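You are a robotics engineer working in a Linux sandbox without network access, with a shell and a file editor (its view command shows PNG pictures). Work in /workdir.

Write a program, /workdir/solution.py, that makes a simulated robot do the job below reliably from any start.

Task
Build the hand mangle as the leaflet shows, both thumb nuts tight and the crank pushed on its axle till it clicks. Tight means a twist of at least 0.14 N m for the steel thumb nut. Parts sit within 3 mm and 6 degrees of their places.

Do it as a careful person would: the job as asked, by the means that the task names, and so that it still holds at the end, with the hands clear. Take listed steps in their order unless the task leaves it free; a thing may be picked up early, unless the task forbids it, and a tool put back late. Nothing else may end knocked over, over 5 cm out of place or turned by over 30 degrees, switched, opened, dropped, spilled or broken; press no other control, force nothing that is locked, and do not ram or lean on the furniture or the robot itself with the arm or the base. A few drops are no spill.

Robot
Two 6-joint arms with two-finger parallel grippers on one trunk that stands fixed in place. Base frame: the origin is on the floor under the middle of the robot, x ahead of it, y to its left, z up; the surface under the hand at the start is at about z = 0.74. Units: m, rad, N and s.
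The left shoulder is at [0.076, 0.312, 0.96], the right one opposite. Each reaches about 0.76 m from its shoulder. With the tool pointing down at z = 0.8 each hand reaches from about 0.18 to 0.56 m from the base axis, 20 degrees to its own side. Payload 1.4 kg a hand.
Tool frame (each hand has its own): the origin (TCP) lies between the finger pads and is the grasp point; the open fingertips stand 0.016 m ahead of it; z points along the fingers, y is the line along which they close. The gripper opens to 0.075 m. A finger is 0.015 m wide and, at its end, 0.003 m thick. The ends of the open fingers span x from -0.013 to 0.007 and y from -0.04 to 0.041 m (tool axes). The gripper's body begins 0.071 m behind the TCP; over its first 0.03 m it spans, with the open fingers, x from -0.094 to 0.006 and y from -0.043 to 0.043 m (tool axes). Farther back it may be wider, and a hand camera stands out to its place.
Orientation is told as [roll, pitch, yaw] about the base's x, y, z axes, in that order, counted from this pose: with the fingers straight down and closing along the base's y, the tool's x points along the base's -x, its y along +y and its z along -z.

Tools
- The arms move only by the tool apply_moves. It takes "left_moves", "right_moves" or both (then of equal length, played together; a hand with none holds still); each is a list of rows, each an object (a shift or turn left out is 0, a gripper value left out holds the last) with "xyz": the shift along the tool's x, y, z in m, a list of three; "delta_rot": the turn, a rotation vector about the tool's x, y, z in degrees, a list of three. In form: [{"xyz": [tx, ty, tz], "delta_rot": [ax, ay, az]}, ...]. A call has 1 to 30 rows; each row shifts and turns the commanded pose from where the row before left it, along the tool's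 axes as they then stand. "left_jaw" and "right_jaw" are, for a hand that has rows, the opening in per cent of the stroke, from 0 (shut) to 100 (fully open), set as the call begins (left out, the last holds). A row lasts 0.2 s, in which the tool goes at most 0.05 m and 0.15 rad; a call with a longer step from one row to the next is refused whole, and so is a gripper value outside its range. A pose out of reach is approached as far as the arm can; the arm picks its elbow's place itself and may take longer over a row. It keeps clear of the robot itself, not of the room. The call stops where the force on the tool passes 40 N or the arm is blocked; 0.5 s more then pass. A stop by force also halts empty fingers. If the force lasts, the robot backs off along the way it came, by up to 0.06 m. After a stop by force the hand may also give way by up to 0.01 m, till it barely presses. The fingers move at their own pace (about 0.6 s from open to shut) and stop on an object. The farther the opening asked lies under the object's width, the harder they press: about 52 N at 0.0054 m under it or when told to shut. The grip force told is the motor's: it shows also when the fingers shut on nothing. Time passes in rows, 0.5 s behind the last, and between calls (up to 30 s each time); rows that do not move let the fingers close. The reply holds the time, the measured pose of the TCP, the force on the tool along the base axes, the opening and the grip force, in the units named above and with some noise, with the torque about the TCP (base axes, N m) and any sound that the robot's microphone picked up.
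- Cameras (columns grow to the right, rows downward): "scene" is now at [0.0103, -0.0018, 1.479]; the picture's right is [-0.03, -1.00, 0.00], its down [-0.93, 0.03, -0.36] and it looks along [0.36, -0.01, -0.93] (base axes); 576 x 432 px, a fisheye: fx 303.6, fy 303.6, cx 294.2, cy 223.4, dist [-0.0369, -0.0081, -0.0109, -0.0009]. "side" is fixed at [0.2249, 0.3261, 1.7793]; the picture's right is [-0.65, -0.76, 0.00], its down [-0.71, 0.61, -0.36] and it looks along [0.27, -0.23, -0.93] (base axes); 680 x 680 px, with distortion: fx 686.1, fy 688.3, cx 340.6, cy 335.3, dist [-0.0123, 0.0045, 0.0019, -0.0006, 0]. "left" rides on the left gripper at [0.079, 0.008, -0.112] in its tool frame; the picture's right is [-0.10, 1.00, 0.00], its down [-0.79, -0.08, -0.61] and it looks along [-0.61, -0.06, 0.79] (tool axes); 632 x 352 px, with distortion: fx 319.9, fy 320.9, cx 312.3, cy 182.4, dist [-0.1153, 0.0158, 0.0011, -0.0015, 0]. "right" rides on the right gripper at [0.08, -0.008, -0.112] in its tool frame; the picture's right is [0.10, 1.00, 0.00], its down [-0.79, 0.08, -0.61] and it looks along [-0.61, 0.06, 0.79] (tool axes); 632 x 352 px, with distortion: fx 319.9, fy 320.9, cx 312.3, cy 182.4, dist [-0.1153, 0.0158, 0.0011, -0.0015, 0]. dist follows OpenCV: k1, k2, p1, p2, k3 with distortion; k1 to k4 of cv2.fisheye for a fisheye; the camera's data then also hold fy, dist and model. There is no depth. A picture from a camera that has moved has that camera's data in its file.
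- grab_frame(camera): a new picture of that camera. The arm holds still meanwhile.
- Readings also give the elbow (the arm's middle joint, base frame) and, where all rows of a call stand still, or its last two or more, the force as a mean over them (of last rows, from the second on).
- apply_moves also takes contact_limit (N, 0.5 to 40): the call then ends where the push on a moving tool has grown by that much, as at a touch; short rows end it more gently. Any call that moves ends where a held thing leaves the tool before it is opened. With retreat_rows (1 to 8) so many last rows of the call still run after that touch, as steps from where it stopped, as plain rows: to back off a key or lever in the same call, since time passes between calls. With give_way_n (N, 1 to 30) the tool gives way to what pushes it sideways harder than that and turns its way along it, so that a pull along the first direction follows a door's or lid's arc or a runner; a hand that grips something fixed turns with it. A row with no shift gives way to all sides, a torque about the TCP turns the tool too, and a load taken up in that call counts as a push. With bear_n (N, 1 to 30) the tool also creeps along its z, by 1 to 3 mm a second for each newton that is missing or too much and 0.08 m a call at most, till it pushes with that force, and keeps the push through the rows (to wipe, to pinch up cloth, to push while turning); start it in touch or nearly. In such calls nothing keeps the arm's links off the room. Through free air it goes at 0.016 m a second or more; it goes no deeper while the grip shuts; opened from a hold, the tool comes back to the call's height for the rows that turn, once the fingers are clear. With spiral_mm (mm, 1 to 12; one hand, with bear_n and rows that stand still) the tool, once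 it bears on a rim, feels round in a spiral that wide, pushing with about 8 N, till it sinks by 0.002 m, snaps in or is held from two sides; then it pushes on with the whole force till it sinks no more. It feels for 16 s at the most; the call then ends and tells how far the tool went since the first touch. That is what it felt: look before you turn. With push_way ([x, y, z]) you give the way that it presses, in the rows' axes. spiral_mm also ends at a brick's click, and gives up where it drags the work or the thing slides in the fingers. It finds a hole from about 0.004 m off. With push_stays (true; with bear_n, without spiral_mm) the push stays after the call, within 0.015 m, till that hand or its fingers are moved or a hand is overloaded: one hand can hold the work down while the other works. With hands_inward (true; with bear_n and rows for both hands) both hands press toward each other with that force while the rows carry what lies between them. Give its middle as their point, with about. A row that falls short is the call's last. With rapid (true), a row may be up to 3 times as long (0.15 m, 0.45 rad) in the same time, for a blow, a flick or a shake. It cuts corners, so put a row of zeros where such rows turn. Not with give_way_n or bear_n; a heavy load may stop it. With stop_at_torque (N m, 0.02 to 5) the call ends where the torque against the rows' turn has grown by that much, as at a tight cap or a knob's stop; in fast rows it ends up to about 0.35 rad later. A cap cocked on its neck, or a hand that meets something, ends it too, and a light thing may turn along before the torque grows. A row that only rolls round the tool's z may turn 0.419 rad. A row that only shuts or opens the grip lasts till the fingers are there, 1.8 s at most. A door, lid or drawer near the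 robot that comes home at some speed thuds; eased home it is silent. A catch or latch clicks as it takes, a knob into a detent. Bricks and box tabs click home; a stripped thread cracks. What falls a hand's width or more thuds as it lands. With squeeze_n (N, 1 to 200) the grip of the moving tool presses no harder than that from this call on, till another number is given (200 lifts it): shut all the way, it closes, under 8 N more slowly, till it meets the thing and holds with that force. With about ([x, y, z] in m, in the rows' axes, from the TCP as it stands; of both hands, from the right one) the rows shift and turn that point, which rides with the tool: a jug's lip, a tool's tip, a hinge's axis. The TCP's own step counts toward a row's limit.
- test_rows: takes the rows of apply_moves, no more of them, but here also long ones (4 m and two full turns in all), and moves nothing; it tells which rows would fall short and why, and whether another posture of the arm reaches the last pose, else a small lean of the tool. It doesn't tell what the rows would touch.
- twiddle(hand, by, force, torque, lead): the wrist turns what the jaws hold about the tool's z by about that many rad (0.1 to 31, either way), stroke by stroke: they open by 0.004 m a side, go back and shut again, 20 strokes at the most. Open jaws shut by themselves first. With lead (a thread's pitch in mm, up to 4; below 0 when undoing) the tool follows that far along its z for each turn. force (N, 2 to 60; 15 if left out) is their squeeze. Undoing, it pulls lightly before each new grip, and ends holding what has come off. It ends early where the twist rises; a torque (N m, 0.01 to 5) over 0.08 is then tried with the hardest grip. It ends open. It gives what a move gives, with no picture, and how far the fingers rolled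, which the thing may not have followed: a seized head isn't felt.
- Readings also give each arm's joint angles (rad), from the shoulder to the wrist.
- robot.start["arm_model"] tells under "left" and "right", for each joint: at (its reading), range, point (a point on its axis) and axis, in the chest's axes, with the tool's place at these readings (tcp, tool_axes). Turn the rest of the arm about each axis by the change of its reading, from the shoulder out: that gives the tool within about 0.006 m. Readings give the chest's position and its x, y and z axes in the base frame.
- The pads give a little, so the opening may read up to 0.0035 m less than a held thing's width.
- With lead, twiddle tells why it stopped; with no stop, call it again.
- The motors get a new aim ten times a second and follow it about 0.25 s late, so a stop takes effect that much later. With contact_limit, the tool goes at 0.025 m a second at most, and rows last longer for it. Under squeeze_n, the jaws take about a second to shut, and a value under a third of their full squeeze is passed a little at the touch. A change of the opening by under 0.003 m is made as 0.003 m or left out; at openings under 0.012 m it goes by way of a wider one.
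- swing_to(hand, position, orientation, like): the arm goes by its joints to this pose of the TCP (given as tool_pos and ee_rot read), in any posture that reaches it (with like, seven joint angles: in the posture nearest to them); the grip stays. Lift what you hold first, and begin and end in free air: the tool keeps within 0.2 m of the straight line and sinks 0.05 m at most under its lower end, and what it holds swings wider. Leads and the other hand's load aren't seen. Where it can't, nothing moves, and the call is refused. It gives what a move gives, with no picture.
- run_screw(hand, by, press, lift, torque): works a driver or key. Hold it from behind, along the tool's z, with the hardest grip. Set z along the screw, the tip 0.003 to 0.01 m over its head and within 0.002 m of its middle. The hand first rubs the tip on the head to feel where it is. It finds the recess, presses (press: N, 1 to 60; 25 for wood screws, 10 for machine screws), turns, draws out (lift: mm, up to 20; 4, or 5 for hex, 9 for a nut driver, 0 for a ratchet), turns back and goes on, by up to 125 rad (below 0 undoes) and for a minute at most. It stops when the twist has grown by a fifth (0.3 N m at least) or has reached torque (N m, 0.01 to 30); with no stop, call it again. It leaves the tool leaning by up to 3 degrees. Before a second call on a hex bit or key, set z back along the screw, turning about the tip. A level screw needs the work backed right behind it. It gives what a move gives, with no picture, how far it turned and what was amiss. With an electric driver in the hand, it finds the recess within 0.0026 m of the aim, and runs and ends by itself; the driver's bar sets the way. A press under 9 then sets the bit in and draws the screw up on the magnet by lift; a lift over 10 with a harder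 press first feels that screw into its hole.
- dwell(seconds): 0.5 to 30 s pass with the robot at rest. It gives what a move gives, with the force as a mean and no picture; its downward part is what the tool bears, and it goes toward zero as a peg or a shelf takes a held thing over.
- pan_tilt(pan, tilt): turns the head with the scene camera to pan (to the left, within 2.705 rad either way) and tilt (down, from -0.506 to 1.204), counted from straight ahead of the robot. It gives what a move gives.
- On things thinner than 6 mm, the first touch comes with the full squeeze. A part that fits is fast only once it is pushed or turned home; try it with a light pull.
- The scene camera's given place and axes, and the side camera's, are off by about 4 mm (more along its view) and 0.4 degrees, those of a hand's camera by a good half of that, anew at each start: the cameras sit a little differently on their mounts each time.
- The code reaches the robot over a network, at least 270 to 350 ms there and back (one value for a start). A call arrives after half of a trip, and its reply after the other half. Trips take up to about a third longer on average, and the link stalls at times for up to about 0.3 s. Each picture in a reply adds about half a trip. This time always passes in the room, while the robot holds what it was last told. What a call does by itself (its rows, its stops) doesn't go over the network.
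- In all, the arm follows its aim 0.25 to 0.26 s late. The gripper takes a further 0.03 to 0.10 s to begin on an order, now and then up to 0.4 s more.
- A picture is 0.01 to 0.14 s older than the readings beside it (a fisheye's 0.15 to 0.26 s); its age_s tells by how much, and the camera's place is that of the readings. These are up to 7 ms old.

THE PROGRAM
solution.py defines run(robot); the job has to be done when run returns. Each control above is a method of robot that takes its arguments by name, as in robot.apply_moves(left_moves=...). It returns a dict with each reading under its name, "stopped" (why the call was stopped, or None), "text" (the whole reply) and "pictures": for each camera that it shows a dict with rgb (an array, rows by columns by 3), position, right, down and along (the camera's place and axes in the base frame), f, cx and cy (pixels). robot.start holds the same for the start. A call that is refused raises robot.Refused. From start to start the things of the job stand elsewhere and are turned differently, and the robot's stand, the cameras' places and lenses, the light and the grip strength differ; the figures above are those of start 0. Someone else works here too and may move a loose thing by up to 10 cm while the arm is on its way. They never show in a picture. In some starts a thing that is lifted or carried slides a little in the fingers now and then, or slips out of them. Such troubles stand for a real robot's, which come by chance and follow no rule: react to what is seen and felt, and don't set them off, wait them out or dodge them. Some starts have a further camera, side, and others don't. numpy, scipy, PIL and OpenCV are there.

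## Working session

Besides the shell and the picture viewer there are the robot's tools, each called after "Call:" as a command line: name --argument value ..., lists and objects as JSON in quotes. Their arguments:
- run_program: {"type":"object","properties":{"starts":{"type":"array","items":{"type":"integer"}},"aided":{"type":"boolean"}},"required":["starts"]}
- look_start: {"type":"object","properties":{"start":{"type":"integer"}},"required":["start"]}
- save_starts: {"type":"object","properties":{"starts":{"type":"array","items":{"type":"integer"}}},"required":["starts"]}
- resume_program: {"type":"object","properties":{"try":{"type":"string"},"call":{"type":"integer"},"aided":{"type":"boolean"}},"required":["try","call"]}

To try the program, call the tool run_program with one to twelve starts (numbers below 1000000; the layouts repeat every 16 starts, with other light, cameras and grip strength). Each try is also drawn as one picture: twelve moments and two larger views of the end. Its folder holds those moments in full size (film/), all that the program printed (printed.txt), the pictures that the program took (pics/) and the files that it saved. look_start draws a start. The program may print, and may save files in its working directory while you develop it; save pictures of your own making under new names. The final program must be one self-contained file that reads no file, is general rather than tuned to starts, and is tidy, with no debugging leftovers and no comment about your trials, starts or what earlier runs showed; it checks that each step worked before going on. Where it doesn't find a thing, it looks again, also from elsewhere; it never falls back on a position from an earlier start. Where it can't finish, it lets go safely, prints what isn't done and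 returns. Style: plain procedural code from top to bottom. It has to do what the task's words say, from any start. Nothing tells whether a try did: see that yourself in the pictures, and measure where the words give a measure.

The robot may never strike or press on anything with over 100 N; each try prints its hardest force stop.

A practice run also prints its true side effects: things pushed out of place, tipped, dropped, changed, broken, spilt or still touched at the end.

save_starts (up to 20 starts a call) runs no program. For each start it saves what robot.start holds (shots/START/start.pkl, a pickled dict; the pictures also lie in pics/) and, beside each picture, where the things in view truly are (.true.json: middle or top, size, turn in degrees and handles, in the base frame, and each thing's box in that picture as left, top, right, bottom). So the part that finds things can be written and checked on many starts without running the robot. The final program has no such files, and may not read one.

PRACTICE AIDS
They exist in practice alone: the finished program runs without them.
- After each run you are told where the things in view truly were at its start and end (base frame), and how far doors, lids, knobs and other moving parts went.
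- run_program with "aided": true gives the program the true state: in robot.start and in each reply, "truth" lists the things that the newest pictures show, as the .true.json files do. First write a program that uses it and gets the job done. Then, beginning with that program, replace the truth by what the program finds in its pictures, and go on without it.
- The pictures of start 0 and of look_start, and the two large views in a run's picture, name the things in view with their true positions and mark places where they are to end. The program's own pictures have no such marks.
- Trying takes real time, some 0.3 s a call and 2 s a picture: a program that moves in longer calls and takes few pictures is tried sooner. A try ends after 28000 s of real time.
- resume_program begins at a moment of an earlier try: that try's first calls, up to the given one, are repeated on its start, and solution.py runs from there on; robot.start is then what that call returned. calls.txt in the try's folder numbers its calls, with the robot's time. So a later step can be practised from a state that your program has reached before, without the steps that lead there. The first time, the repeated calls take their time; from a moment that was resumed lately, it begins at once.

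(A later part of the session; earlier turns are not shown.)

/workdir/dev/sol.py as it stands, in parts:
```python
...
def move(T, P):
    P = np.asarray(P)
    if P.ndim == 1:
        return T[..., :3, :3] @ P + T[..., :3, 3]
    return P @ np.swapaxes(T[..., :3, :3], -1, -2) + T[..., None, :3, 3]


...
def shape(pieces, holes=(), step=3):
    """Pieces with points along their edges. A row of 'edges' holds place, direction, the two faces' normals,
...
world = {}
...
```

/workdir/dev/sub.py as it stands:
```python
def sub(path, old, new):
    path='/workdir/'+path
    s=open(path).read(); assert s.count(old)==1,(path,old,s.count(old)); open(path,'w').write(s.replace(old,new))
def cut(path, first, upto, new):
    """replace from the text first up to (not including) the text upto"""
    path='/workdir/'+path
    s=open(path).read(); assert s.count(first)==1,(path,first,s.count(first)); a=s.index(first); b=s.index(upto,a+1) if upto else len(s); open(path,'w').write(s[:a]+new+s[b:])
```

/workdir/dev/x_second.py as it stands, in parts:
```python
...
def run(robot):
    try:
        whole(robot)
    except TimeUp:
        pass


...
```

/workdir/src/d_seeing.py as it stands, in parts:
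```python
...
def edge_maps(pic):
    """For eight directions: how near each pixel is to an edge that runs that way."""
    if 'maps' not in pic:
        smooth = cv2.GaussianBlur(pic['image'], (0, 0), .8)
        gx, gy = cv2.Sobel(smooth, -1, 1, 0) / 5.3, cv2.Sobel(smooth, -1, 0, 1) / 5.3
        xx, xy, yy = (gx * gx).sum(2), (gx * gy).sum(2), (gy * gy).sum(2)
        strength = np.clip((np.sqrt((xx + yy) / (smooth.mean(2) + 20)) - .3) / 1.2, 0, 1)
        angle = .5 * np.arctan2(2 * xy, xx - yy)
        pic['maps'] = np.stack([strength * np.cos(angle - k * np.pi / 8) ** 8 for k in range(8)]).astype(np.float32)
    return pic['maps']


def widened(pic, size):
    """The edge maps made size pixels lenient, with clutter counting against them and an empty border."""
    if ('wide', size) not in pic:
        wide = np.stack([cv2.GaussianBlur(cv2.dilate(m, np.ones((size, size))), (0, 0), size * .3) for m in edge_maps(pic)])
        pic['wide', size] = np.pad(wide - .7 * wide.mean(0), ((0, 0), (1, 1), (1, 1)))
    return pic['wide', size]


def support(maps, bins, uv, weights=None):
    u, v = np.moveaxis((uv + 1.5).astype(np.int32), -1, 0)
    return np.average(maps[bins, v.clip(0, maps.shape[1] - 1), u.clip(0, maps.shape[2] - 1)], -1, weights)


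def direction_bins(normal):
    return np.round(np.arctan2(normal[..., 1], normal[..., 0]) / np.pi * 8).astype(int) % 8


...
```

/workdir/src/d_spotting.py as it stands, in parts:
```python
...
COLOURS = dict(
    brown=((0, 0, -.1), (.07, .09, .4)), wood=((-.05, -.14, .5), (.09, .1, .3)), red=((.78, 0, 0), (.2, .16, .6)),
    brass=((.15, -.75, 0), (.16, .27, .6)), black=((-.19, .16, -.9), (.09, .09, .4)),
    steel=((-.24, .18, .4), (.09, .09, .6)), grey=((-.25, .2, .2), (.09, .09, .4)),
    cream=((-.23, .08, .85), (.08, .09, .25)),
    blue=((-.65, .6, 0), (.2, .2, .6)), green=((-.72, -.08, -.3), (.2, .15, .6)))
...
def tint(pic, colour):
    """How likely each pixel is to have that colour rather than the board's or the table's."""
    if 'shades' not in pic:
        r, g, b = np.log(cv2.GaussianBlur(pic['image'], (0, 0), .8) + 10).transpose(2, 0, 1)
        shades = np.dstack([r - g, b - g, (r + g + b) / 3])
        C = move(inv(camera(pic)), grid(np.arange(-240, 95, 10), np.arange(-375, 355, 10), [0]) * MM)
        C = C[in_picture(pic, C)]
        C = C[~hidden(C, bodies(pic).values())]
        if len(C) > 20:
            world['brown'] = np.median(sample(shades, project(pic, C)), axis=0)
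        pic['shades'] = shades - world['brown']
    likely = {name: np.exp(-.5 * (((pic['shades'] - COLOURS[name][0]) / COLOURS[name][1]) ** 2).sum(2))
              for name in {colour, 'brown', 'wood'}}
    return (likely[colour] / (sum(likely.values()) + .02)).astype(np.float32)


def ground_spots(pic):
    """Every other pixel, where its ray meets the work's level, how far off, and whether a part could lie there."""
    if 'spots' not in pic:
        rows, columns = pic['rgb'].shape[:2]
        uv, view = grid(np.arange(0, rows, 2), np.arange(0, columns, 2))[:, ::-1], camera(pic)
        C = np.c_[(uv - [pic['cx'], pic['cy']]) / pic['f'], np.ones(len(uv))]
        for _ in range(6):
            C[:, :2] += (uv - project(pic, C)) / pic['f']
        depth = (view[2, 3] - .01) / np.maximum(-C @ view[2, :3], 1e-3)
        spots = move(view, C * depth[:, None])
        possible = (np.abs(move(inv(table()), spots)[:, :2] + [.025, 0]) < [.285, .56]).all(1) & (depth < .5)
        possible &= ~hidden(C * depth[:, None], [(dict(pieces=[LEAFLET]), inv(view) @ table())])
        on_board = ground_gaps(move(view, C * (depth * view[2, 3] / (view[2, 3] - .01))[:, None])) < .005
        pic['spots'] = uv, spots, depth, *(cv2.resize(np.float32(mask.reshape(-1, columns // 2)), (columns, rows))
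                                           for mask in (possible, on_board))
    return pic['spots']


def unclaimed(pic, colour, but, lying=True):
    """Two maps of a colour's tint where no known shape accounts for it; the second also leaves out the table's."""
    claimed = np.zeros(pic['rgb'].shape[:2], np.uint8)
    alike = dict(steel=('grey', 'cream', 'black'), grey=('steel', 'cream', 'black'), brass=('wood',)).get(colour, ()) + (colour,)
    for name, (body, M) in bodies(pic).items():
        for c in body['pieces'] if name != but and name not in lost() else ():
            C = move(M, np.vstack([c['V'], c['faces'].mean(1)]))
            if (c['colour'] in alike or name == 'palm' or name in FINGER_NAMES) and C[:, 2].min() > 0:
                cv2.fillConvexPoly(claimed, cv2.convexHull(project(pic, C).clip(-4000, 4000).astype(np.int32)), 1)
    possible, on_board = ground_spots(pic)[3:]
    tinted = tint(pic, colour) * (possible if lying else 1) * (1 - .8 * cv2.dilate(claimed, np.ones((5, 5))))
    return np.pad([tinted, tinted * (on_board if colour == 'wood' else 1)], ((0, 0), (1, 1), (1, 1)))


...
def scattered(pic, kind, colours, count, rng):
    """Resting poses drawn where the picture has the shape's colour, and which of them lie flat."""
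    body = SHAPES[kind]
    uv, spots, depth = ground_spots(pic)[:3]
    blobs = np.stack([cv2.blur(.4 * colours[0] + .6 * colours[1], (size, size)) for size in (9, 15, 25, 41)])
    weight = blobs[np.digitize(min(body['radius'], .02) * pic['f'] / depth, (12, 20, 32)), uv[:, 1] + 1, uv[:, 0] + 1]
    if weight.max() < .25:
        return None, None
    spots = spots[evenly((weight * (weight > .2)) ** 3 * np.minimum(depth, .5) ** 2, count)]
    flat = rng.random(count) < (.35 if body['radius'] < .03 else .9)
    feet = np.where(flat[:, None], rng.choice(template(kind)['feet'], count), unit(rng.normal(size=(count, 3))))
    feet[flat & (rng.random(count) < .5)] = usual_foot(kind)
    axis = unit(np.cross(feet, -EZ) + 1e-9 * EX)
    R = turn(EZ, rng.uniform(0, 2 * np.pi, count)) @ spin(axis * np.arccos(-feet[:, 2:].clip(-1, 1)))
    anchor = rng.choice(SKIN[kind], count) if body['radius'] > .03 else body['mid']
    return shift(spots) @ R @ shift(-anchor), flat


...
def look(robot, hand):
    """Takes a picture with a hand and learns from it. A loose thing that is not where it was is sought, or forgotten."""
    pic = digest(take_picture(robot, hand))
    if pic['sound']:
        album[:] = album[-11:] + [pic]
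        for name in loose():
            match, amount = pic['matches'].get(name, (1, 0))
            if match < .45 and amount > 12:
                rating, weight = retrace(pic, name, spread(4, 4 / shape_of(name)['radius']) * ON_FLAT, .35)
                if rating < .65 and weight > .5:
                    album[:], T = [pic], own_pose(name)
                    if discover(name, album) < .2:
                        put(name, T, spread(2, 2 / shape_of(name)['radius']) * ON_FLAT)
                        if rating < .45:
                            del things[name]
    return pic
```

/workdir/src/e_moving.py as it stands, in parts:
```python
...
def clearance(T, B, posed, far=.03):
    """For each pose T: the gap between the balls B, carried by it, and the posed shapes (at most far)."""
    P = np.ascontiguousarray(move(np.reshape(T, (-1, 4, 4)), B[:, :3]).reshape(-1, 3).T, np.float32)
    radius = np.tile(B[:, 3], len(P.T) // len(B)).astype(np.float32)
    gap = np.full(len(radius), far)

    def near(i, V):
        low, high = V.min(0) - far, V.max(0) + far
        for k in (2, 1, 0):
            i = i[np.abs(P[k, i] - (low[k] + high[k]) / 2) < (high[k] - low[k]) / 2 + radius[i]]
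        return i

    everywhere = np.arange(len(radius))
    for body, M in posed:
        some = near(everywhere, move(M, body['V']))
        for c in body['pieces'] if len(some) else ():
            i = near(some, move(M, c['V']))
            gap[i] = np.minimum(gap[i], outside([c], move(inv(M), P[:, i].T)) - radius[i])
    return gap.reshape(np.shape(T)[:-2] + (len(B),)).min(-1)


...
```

```bash
cd /workdir/dev; cat > /tmp/e.py <<'E'
from sub import *
sub('src/d_seeing.py', "pic['maps'] = np.stack([strength * np.cos(angle - k * np.pi / 8) ** 8 for k in range(8)]).astype(np.float32)",
 "pic['maps'] = np.stack([np.uint8(127 * strength * np.cos(angle - k * np.pi / 8) ** 8 + .5) for k in range(8)])")
sub('src/d_seeing.py', '"""For eight directions: how near each pixel is to an edge that runs that way."""', '"""For eight directions: how clearly each pixel is on an edge that runs that way (up to 127)."""')
cut('src/d_seeing.py', "        wide = np.stack([cv2.GaussianBlur(cv2.dilate", "def direction_bins", '''        wide = np.stack([cv2.GaussianBlur(cv2.dilate(m, np.ones((size, size))), (0, 0), size * .3) for m in edge_maps(pic)])
        pic['wide', size] = np.pad(np.int8(wide) - np.int8(.7 * wide.mean(0) + .5), ((0, 0), (1, 1), (1, 1)))
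    return pic['wide', size]


def support(maps, bins, uv, weights=None):
    """The mean of the maps at the pixels, between -1 and 1."""
    u, v = np.moveaxis((uv + 1.5).astype(np.int32), -1, 0)
    return np.average(maps[bins, v.clip(0, maps.shape[1] - 1), u.clip(0, maps.shape[2] - 1)], -1, weights) / 127


''')
sub('src/d_seeing.py', "smooth = cv2.GaussianBlur(pic['image'], (0, 0), .8)", "smooth = cv2.GaussianBlur(np.float32(pic['rgb']), (0, 0), .8)")
sub('src/d_spotting.py', "cv2.GaussianBlur(pic['image'], (0, 0), .8) + 10)", "cv2.GaussianBlur(np.float32(pic['rgb']), (0, 0), .8) + 10)")
sub('src/d_spotting.py', "pic['shades'] = shades - world['brown']", "pic['shades'] = np.float16(shades - world['brown'])")
cut('src/d_spotting.py', "    likely = {name: np.exp(", "def ground_spots", '''    shades, likely = np.float32(pic['shades']), {}
    for name in {colour, 'brown', 'wood'}:
        mean, sigma = np.float32(COLOURS[name])
        likely[name] = np.exp(np.square(shades - mean) @ (-.5 / sigma ** 2))
    return likely[colour] / (sum(likely.values()) + .02)


''')
cut('src/d_spotting.py', "        pic['spots'] = uv, spots, depth", "    return pic['spots']", '''        masks = [cv2.resize(np.uint8(mask.reshape(-1, columns // 2)), (columns, rows)) for mask in (possible, on_board)]
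        pic['spots'] = np.int16(uv), np.float32(spots), np.float32(depth), *masks
''')
sub('src/d_spotting.py', "(1 - .8 * cv2.dilate(claimed, np.ones((5, 5))))\n    return np.pad([tinted, tinted * (on_board if colour == 'wood' else 1)], ((0, 0), (1, 1), (1, 1)))",
 "(127 - 102 * cv2.dilate(claimed, np.ones((5, 5))))\n    return np.pad(np.uint8([tinted, tinted * (on_board if colour == 'wood' else 1)]), ((0, 0), (1, 1), (1, 1)))")
sub('src/d_spotting.py', "cv2.blur(.4 * colours[0] + .6 * colours[1], (size, size))", "cv2.blur((.4 * colours[0] + .6 * colours[1]) / 127, (size, size))")
sub('src/d_spotting.py', "            if match < .45 and amount > 12:", "            if match < .45 and amount > 12:")
sub('src/e_moving.py', "    P = np.ascontiguousarray(move(np.reshape(T, (-1, 4, 4))", """    if np.size(T) / 16 * len(B) > 3e5:
        halves = np.array_split(np.reshape(T, (-1, 4, 4)), 2)
        return np.concatenate([clearance(half, B, posed, far) for half in halves]).reshape(np.shape(T)[:-2])
    P = np.ascontiguousarray(move(np.reshape(T, (-1, 4, 4))""")
E
PYTHONPATH=. python3 /tmp/e.py; cd ..; ./mk; cd dev; python3 t_t.py; cat > /tmp/p.py <<'E'
import cProfile,pstats,runpy
cProfile.run("runpy.run_path('t_t.py')",'/tmp/prof')
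pstats.Stats('/tmp/prof').sort_stats('tottime').print_stats(14)
E
PYTHONPATH=. python3 /tmp/p.py | tail -22 | cut -c1-150
```

```text
2150 solution.py
import peak 118 now 113 t 2.0
log peak 118 now 114 t 2.0
survey peak 162 now 162 t 9.1
pan 1.25 [  42.2 -376.8    9. ]; apron 1.59 [-1.000e-01 -2.551e+02  2.790e+01]; crank 2.1 [-136.6 -240.4   11.9]; upper_bearing_1 2.34 [-249.   -59.5   13.9]; upper_bearing_2 1.22 [-264.8   55.1    7.8]; lower_bearing_1 2.1 [-198.2  179.     9.4]; lower_bearing_2 1.62 [-246.5  190.     9.4]; nut_1 0.78 [-142.  -348.     8.5]; nut_2 0.68 [-211.1 -345.7    8.5]; buffer_1 2.89 [-133.1   95.7    8. ]; buffer_2 0.58 [-169.8 -400.8   -0.9]; 
found peak 362 now 324 t 59.6
cleared peak 362 now 324 t 59.6
lies peak 362 now 325 t 64.6
direct buffer_1 peak 362 now 325 t 65.9
stage peak 362 now 326 t 68.7
direct nut_1 peak 362 now 326 t 68.9
stage peak 362 now 326 t 70.0
direct pan peak 362 now 326 t 70.6
stage peak 362 now 326 t 71.5
direct upper_bearing_2 peak 362 now 326 t 72.3
stage peak 597 now 327 t 76.5
direct crank peak 597 now 327 t 77.1
stage peak 597 now 328 t 79.2
direct lower_roller peak 597 now 328 t 80.8
stage peak 597 now 328 t 82.7Traceback (most recent call last):
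  File "/tmp/p.py", line 2, in <module>
    cProfile.run("runpy.run_path('t_t.py')",'/tmp/prof')
    ~~~~~~~~~~~~^^^^^^^^^^^^^^^^^^^^^^^^^^^^^^^^^^^^^^^^
    return _pyprofile._Utils(Profile).run(statement, filename, sort)
           ~~~~~~~~~~~~~~~~~~~~~~~~~~~~~~^^^^^^^^^^^^^^^^^^^^^^^^^^^
    prof.run(statement)
    ~~~~~~~~^^^^^^^^^^^
    return self.runctx(cmd, dict, dict)
           ~~~~~~~~~~~^^^^^^^^^^^^^^^^^
    exec(cmd, globals, locals)
    ~~~~^^^^^^^^^^^^^^^^^^^^^^
  File "<string>", line 1, in <module>
  File "<frozen runpy>", line 294, in run_path
  File "<frozen runpy>", line 98, in _run_module_code
  File "<frozen runpy>", line 88, in _run_code
  File "t_t.py", line 2, in <module>
    import sys,numpy as np,logs,time,resource,pickle,glob
  File "/workdir/dev/logs.py", line 2, in <module>
    import sol
  File "/workdir/dev/sol.py", line 12, in <module>
    import cv2
ModuleNotFoundError: No module named 'cv2'
```

```bash
cd /workdir && ls && wc -l src/*.py && ls dev runs
```

```text
__pycache__
dev
mk
pics
runs
shots
solution.py
src
start0
v
   152 src/a_geometry.py
   168 src/b_shapes.py
   155 src/c_belief.py
   354 src/d_seeing.py
   278 src/d_spotting.py
   291 src/e_moving.py
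   247 src/f_planning.py
    61 src/g_start.py
   182 src/h_handling.py
   202 src/i_building.py
    60 src/j_finishing.py
  2150 total
dev:
arm1.py
arm2.py
arm3.py
arm4.py
ba.pkl
ba0.py
ba1.py
ba_init.pkl
col.pkl
deta.pkl
detb.pkl
draw.py
e1.py
e2.py
e3.py
e4.py
exp_lib.py
fake.py
fixed.py
geo.py
harness.py
kin.py
logs.py
mkresume.py
ov.py
parts.py
pparts.py
show.py
sol.py
sub.py
t1.py
t2.py
t_a.py
t_b.py
t_c.py
t_d.py
t_e.py
t_ekf.py
t_eye.py
t_f.py
t_g.py
t_h.py
t_i.py
t_j.py
t_k.py
t_l.py
t_m.py
t_n.py
t_o.py
t_p.py
t_q.py
t_r.py
t_s.py
t_t.py
t_told.py
tools_truth.py
tri.py
v_core.py
x_first.py
x_second.py
x_survey.py

runs:
002_start0
003_start0
004_start0
005_start0
005_start3
005_start5
006_start0
006_start3
006_start5
007_start1
007_start10
007_start11
007_start2
007_start3
007_start4
007_start5
007_start6
007_start8
007_start9
008_start0
008_start12
008_start15
008_start7
009_start1
009_start12
009_start3
009_start7
010_start1
010_start7
011_start1
011_start7
012_start1
012_start7
013_start1
013_start12
013_start2
013_start3
013_start5
013_start7
```

```bash
cd /workdir && cat src/a_geometry.py src/b_shapes.py
```

```text
"""Builds the hand mangle.

Everything is reckoned in the frame of the work board: the origin lies on the board under the middle of the
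mangle's base, x points away from the robot, y along the rollers, z up. Shapes are given in mm, poses in m.
"""
import itertools
import os

os.environ.setdefault("OMP_NUM_THREADS", "1")
os.environ.setdefault("OPENBLAS_NUM_THREADS", "1")

import cv2
import numpy as np
from scipy.spatial import ConvexHull
from scipy.spatial.transform import Rotation

cv2.setNumThreads(1)
MM = 1e-3
DEG = np.pi / 180
EX, EY, EZ = np.eye(3)


# ---------------------------------------------------------------- poses (single or stacked)

def unit(v):
    return v / np.maximum(np.linalg.norm(v, axis=-1, keepdims=True), 1e-12)


def pose(R=np.eye(3), p=(0, 0, 0)):
    T = np.zeros(np.broadcast_shapes(np.shape(R)[:-2], np.shape(p)[:-1]) + (4, 4))
    T[..., :3, :3], T[..., :3, 3], T[..., 3, 3] = R, p, 1
    return T


def shift(p):
    return pose(p=p)


def at(x=0, y=0, z=0):
    return shift(np.array([x, y, z]) * MM)


def spin(v):
    v = np.array(v, float)
    return pose(Rotation.from_rotvec(v.reshape(-1, 3)).as_matrix().reshape(v.shape[:-1] + (3, 3)))


def turn(axis, angle):
    return spin(np.multiply.outer(angle, axis))


def twist(x):
    return pose(spin(x[..., 3:])[..., :3, :3], x[..., :3])


def untwist(T):
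    v = Rotation.from_matrix(T[..., :3, :3].reshape(-1, 3, 3)).as_rotvec()
    return np.concatenate([T[..., :3, 3], v.reshape(T.shape[:-2] + (3,))], -1)


def inv(T):
    R = np.swapaxes(T[..., :3, :3], -1, -2)
    return pose(R, -(R @ T[..., :3, 3:])[..., 0])


def move(T, P):
    P = np.asarray(P)
    if P.ndim == 1:
        return T[..., :3, :3] @ P + T[..., :3, 3]
    return P @ np.swapaxes(T[..., :3, :3], -1, -2) + T[..., None, :3, 3]


def adjoint(T):
    R, p = T[:3, :3], T[:3, 3]
    return np.block([[R, np.cross(p, R.T).T], [np.zeros((3, 3)), R]])


def bend(a, b):
    """The shortest turn that takes direction a into direction b."""
    axis = np.cross(a, b)
    return turn(unit(axis), np.arctan2(np.linalg.norm(axis), np.dot(a, b)))


def about(point, R):
    return shift(point) @ R @ shift(-np.asarray(point))


def grid(*axes):
    return np.stack(np.meshgrid(*axes, indexing='ij'), -1).reshape(-1, len(axes))


def products(*sets):
    out = np.eye(4)[None]
    for s in sets:
        out = (out[:, None] @ np.reshape(s, (1, -1, 4, 4))).reshape(-1, 4, 4)
    return out


def turns(axis, n):
    return turn(axis, np.arange(n) * 2 * np.pi / n)


# ---------------------------------------------------------------- the arms' kinematics

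SIDE = {'left': 1, 'right': -1}
OTHER = {'left': 'right', 'right': 'left'}
DOWN = turn(EY, np.pi)
Q_LOW = np.array([-2.583, -1.535, 0.035, -1.535, 0.035, -2.059])
Q_HIGH = np.array([3.019, 2.059, 3.054, 1.535, 3.106, 2.059])
FLANGE = at(166.3, 0, -44) @ turn(EY, np.pi / 2)


def chain(hand, q):
    """The frames of elbow, wrist and tool at the joint angles q, in the robot's base frame."""
    s = SIDE[hand]
    upper = at(60, 300 * s, 960) @ turn(EZ, -s * q[..., 0]) @ at(20) @ turn(EY, q[..., 1])
    elbow = upper @ at(z=264) @ turn(EY, q[..., 2] - np.pi / 2)
    wrist = elbow @ at(245, 0, 60) @ turn(EY, q[..., 3])
    return elbow, wrist, wrist @ at(74) @ turn(EZ, s * (q[..., 4] - np.pi / 2)) @ turn(EX, -s * q[..., 5]) @ FLANGE


def forward(hand, q):
    return chain(hand, q)[2]


def inverse(hand, T):
    """Joint angles for the tool poses T, and the room left to the nearest limit (rad; negative: out of reach)."""
    s = SIDE[hand]
    F = T @ inv(FLANGE)
    W = F[..., :3, 3] - [0.06, 0.3 * s, 0.96]
    swing = np.arctan2(W[..., 1], W[..., 0])
    R = turn(EZ, -swing) @ F
    pitch, yaw = np.arctan2(-R[..., 2, 0], R[..., 0, 0]), np.arcsin(R[..., 1, 0].clip(-1, 1))
    roll = np.arctan2(-R[..., 1, 2], R[..., 1, 1])
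    r, h = np.hypot(W[..., 0], W[..., 1]) - 0.02 - 0.074 * np.cos(pitch), W[..., 2] + 0.074 * np.sin(pitch)
    a, b = 0.264, np.hypot(0.245, 0.06)
    c = (r * r + h * h - a * a - b * b) / (2 * a * b)
    knee = np.arccos(c.clip(-1, 1))
    q1 = np.arctan2(r, h) - np.arctan2(b * np.sin(knee), a + b * np.cos(knee))
    q2 = knee + np.arctan2(0.06, 0.245)
    q = np.stack([-s * swing, q1, q2, pitch - q1 - q2 + np.pi / 2, np.pi / 2 + s * yaw, -s * roll], -1)
    return q, np.minimum(np.minimum(q - Q_LOW, Q_HIGH - q).min(-1), (0.97 - c) * 1.5)


def jacobian(hand, q, point=(0, 0, 0)):
    """How a point of the tool shifts and how the tool turns (base axes) with each joint."""
    T = forward(hand, np.asarray(q)[..., None, :] + np.eye(7, 6) * 1e-6) @ shift(point)
    D = T[..., :6, :, :] - T[..., 6:, :, :]
    S = D[..., :3, :3] @ np.swapaxes(T[..., 6:, :3, :3], -1, -2)
    return np.swapaxes(np.concatenate([D[..., :3, 3], S[..., [2, 0, 1], [1, 2, 0]]], -1), -1, -2) / 1e-6


# ---------------------------------------------------------------- shapes, made of convex pieces

GLOSSY = ('steel', 'grey')


def hull(points, colour, blunt=0):
    """A convex piece. The edges of a blunt one are rounded and count for less in a picture."""
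    V = np.array(points, float) * MM
    H = ConvexHull(V)
    planes, face = np.unique(H.equations.round(7) + 0., axis=0, return_inverse=True)
    edges = [(*V[np.delete(corners, k)], planes[face[i], :3], planes[face[j], :3])
             for i, corners in enumerate(H.simplices) for k, j in enumerate(H.neighbors[i])
             if i < j and planes[face[i], :3] @ planes[face[j], :3] < 0.9999]
    V = V[H.vertices]
    mid = (V.min(0) + V.max(0)) / 2
    return dict(V=V, planes=planes, edges=edges, colour=colour, blunt=blunt, faces=H.points[H.simplices],
                mid=mid, radius=np.linalg.norm(V - mid, axis=1).max())


def box(x, y, z, colour, blunt=0):
    return hull(grid(x, y, z), colour, blunt)


def circle(r, h, centre=(0, 0), axis=2, n=28):
    a = np.arange(n) * 2 * np.pi / n
    return np.roll(np.c_[centre[0] + r * np.cos(a), centre[1] + r * np.sin(a), np.full(n, h)], axis + 1, axis=1)


def rod(profile, colour, centre=(0, 0), axis=2):
    return hull(np.vstack([circle(r, h, centre, axis) for r, h in profile]), colour)


def outside(pieces, P):
    """How far the points P lie outside the pieces, at least."""
    return np.min([(P @ c['planes'][:, :3].T + c['planes'][:, 3]).max(-1) for c in pieces], axis=0)


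def shape(pieces, holes=(), step=3):
    """Pieces with points along their edges. A row of 'edges' holds place, direction, the two faces' normals,
    weight, sort (0 a corner, 1 a crease, 2 the rim of a hole, 3 a line on a round surface), spacing and gloss."""
    rows = []
    for c in pieces:
        for a, b, m, n in c['edges']:
            length = np.linalg.norm(b - a)
            count = max(1, round(min(length / MM / step, 6 + length / MM / step / 2)))
            rows += [np.r_[a + (t + .5) / count * (b - a), (b - a) / length, m, n, 1 / (1 + c['blunt']),
                           3 * (m @ n > .93), length / count, c['colour'] in GLOSSY] for t in range(count)]
    E = np.array(rows)
    out, side = unit(E[:, 6:9] + E[:, 9:12]), unit(E[:, 6:9] - E[:, 9:12])
    over, left, right = (outside(pieces, E[:, :3] + 2e-4 * d) < 0 for d in (out, side, -side))
    crease = over & (left != right) & (E[:, 13] == 0)
    E[crease, 13] = 1
    E = E[crease | ~(over | left | right)]
    for r, h, centre, axis, sign in holes:
        C = circle(r, h, centre, axis, 16) * MM
        normal, outward = np.eye(3)[axis] * sign, unit(C - C.mean(0))
        E = np.vstack([E, np.c_[C, np.cross(normal, outward), [normal] * 16, -outward, [[1, 2, r * MM * .4, 0]] * 16]])
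    V = np.vstack([c['V'] for c in pieces])
    mid = (V.min(0) + V.max(0)) / 2
    return dict(pieces=pieces, edges=E, V=V, mid=mid, radius=np.linalg.norm(V - mid, axis=1).max())


def skin(pieces, step):
    """Points all over the pieces' surfaces, about step mm apart."""
    P = [c['V'] for c in pieces]
    for corners in np.concatenate([c['faces'] for c in pieces]):
        n = int(np.linalg.norm(corners - np.roll(corners, 1, 0), axis=1).max() / MM / step * 2) + 1
        w = grid(np.arange(n + 1), np.arange(n + 1))
        w = w[w.sum(1) <= n] / n
        P.append(np.c_[w, 1 - w.sum(1)] @ corners)
    P = np.vstack(P)
    P = P[outside(pieces, P) > -1e-5]
    P = P[np.argsort(-np.linalg.norm(P - P.mean(0), axis=1))]
    return P[np.unique(np.floor(P / MM / step + .5), axis=0, return_index=True)[1]]


BOTH = (1, -1)
BOARD_X, BOARD_Y, TABLE_Z = (-249, 99), (-384.5, 361.3), -11
FRAME_JIGS, ROLLER_JIGS, APRON_JIG, BAR_JIG = (-20, 55), (341, 277), -255, (-190, -10)
STUD_X, STUD_Y, STUD_TOP, BASE_TOP, FRAME_TOP, SOCKET_X = 17.5, 97, 158, 22, 116, -55


def board_shape():
    P = [box(BOARD_X, BOARD_Y, (TABLE_Z, 0), 'brown')]
    for s in BOTH:
        P += [box((x + 9 * s, x + 15.8 * s), (171, 219), (0, 12), 'wood') for x in FRAME_JIGS]
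        P += [box((-65 + 52 * e, -65 + 68 * e), (y + 16.4 * s, y + 21.3 * s), (0, 8), 'wood')
              for y in ROLLER_JIGS for e in BOTH]
        P += [box((-15 + 61 * s, -15 + 68.6 * s), (-30, 30), (0, 7), 'wood'),
              box((-45, 15), (131.2 * s, 138.7 * s), (0, 7), 'wood'),
              box((-35, 35), (APRON_JIG + 6.6 * s, APRON_JIG + 13.4 * s), (0, 12.2), 'wood')]
    return shape(P, step=4)


def base_shape():
    P = [box((-75, 44), (-129, 129), (0, BASE_TOP), 'wood', 9)]
    for s in BOTH:
        P += [hull([(x, STUD_Y * s + e * y, BASE_TOP + z) for x in (-27, 27)
                    for y, z in ((8.6, 0), (14, 0), (14, 6), (10.4, 6), (8.6, 3))], 'green', 1) for e in BOTH]
        P += [box((28.8 * s, 31.5 * s), (-50, 50), (BASE_TOP, 27), 'wood', 1),
              box((SOCKET_X + 6.7 * s, SOCKET_X + 12.9 * s), (-58, 58), (BASE_TOP, 36), 'wood'),
              box((SOCKET_X - 6.7, SOCKET_X + 6.7), (50.7 * s, 58 * s), (BASE_TOP, 36), 'wood'),
              rod([(3, BASE_TOP), (3, STUD_TOP - 1), (2, STUD_TOP)], 'steel', (STUD_X * s, STUD_Y * s))]
    return shape(P)


def frame_shape():
    P = [box((7.2 * s, 28 * s), (-7.8, 7.8), (0, 94), 'green') for s in BOTH]
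    return shape(P + [box((-7.2, 7.2), (-7.8, 7.8), (0, 22), 'green')], [(3.7, 94, (STUD_X, 0), 2, 1)], 2)


def bearing_shape(colour, upper):
    """An H of two flanges and a web with a V groove; the upper one is upside down and has a pin."""
    P = []
    cheek = ((13, 0), (9.8, 0), (8.5, 3), (8.5, 15.7), (9.8, 18.7), (13, 18.7))
    for s in BOTH:
        parts = [[(s * x, y, z) for y in (-13, 13) for x, z in ((0, 0), (5.3, 0), (6.6, 3), (6.6, 18.7), (0, 12.1))]]
        parts += [[(s * x, e * y, z) for y, z in cheek for x in (13, 6.6 if z else 5.3)] for e in BOTH]
        P += [hull([(x, y, 18.7 - z if upper else z) for x, y, z in part], colour) for part in parts]
    if upper:
        P.append(rod([(4, 18.7), (4, 25.7), (2.5, 27.7)], colour))
    return shape(P, step=1.5)


def roller_shape(colour, long_end):
    return shape([rod([(17, -83), (17, 83)], colour, axis=1)] +
                 [rod([(6, 83 * s), (6, (end - 1.5) * s), (4.5, end * s)], 'steel', axis=1)
                  for s, end in ((1, 115), (-1, long_end))], step=2.5)


def pan_shape():
    P = [box((-26.2, 26.2), (-79.2, 79.2), (0, 1.5), 'grey')]
    for s in BOTH:
        P += [box((26.2 * s, 27.8 * s), (-80.8, 80.8), (0, 18), 'grey'),
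              box((-26.2, 26.2), (79.2 * s, 80.8 * s), (0, 18), 'grey')]
    return shape(P)


def finger_shape(s):
    knuckle = [(x, s * y, -11) for x in (-26, 6.5) for y in (0, 7.5)]
    tip = [(x, s * y, 16) for x in (-6.5, 6.5) for y in (0, 2.8)]
    root = [(x, s * y, z) for x in (-72, 6.5) for y in (4.4, 25) for z in (-53, -62)]
    return shape([hull(tip + knuckle, 'black'), hull(knuckle + root, 'black', 3)])


SHAPES = dict(
    board=board_shape(), base=base_shape(), frame=frame_shape(), pan=pan_shape(),
    lower_bearing=bearing_shape('brass', False), upper_bearing=bearing_shape('black', True),
    lower_roller=roller_shape('cream', 115), upper_roller=roller_shape('blue', 138),
    buffer=shape([rod([(8.9, 0), (10.1, 6), (10.1, 10), (8.9, 16)], 'red')],
                 [(4.6, 16, (0, 0), 2, 1), (4.6, 0, (0, 0), 2, -1)], 1.5),
    bar=shape([box((-27, 27), (-112, 112), (0, 14), 'wood')],
              [(3.8, 14, (STUD_X * s, STUD_Y * s), 2, 1) for s in BOTH]),
    nut=shape([rod([(6, 0), (6, 6)], 'steel'), rod([(12, 6), (12, 17)], 'steel')],
              [(3.3, 17, (0, 0), 2, 1), (3.3, 0, (0, 0), 2, -1)], 1.5),
    apron=shape([box((-6, 6), (-50, 50), (0, 47.5), 'wood'), box((-19.7, 19.7), (-74.7, 74.7), (47.5, 55.7), 'wood', 1)]),
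    crank=shape([rod([(12, 0), (12, -21)], 'red', axis=1), box((-11.6, 11.6), (-18.4, -11.7), (-71.4, -9.6), 'red', 1),
                 rod([(12, -18.4), (12, -58), (10, -60)], 'wood', (-60, 0), 1)], [(7.6, 0, (0, 0), 1, 1)], 2))
FINGERS = {s: finger_shape(s) for s in BOTH}
PALM = shape([box((-94, 8), (-48, 48), (-101, -64), 'black')], step=50)
LEAFLET = hull([(x + z * .25, y, z) for x in (122, 300) for y in (-290, 330) for z in (-11, 320)], 'white')
ROOM = shape([box((-280, 900), (-900, 900), (-60, TABLE_Z), 'wood'), LEAFLET,
              box((-280, 400), (-900, -500), (-11, 45), 'white')], step=900)
UNKNOWN = shape([box((-290, 120), (-460, 400), (-11, 35), 'white')], step=900)
TRUNK = shape([box((-200, 155), (-375, 375), (820, 890), 'black'), box((-200, 70), (-80, 80), (0, 1600), 'black')] +
              [box((0, 125), (245 * s, 355 * s), (890, 1010), 'black') for s in BOTH], step=900)
```

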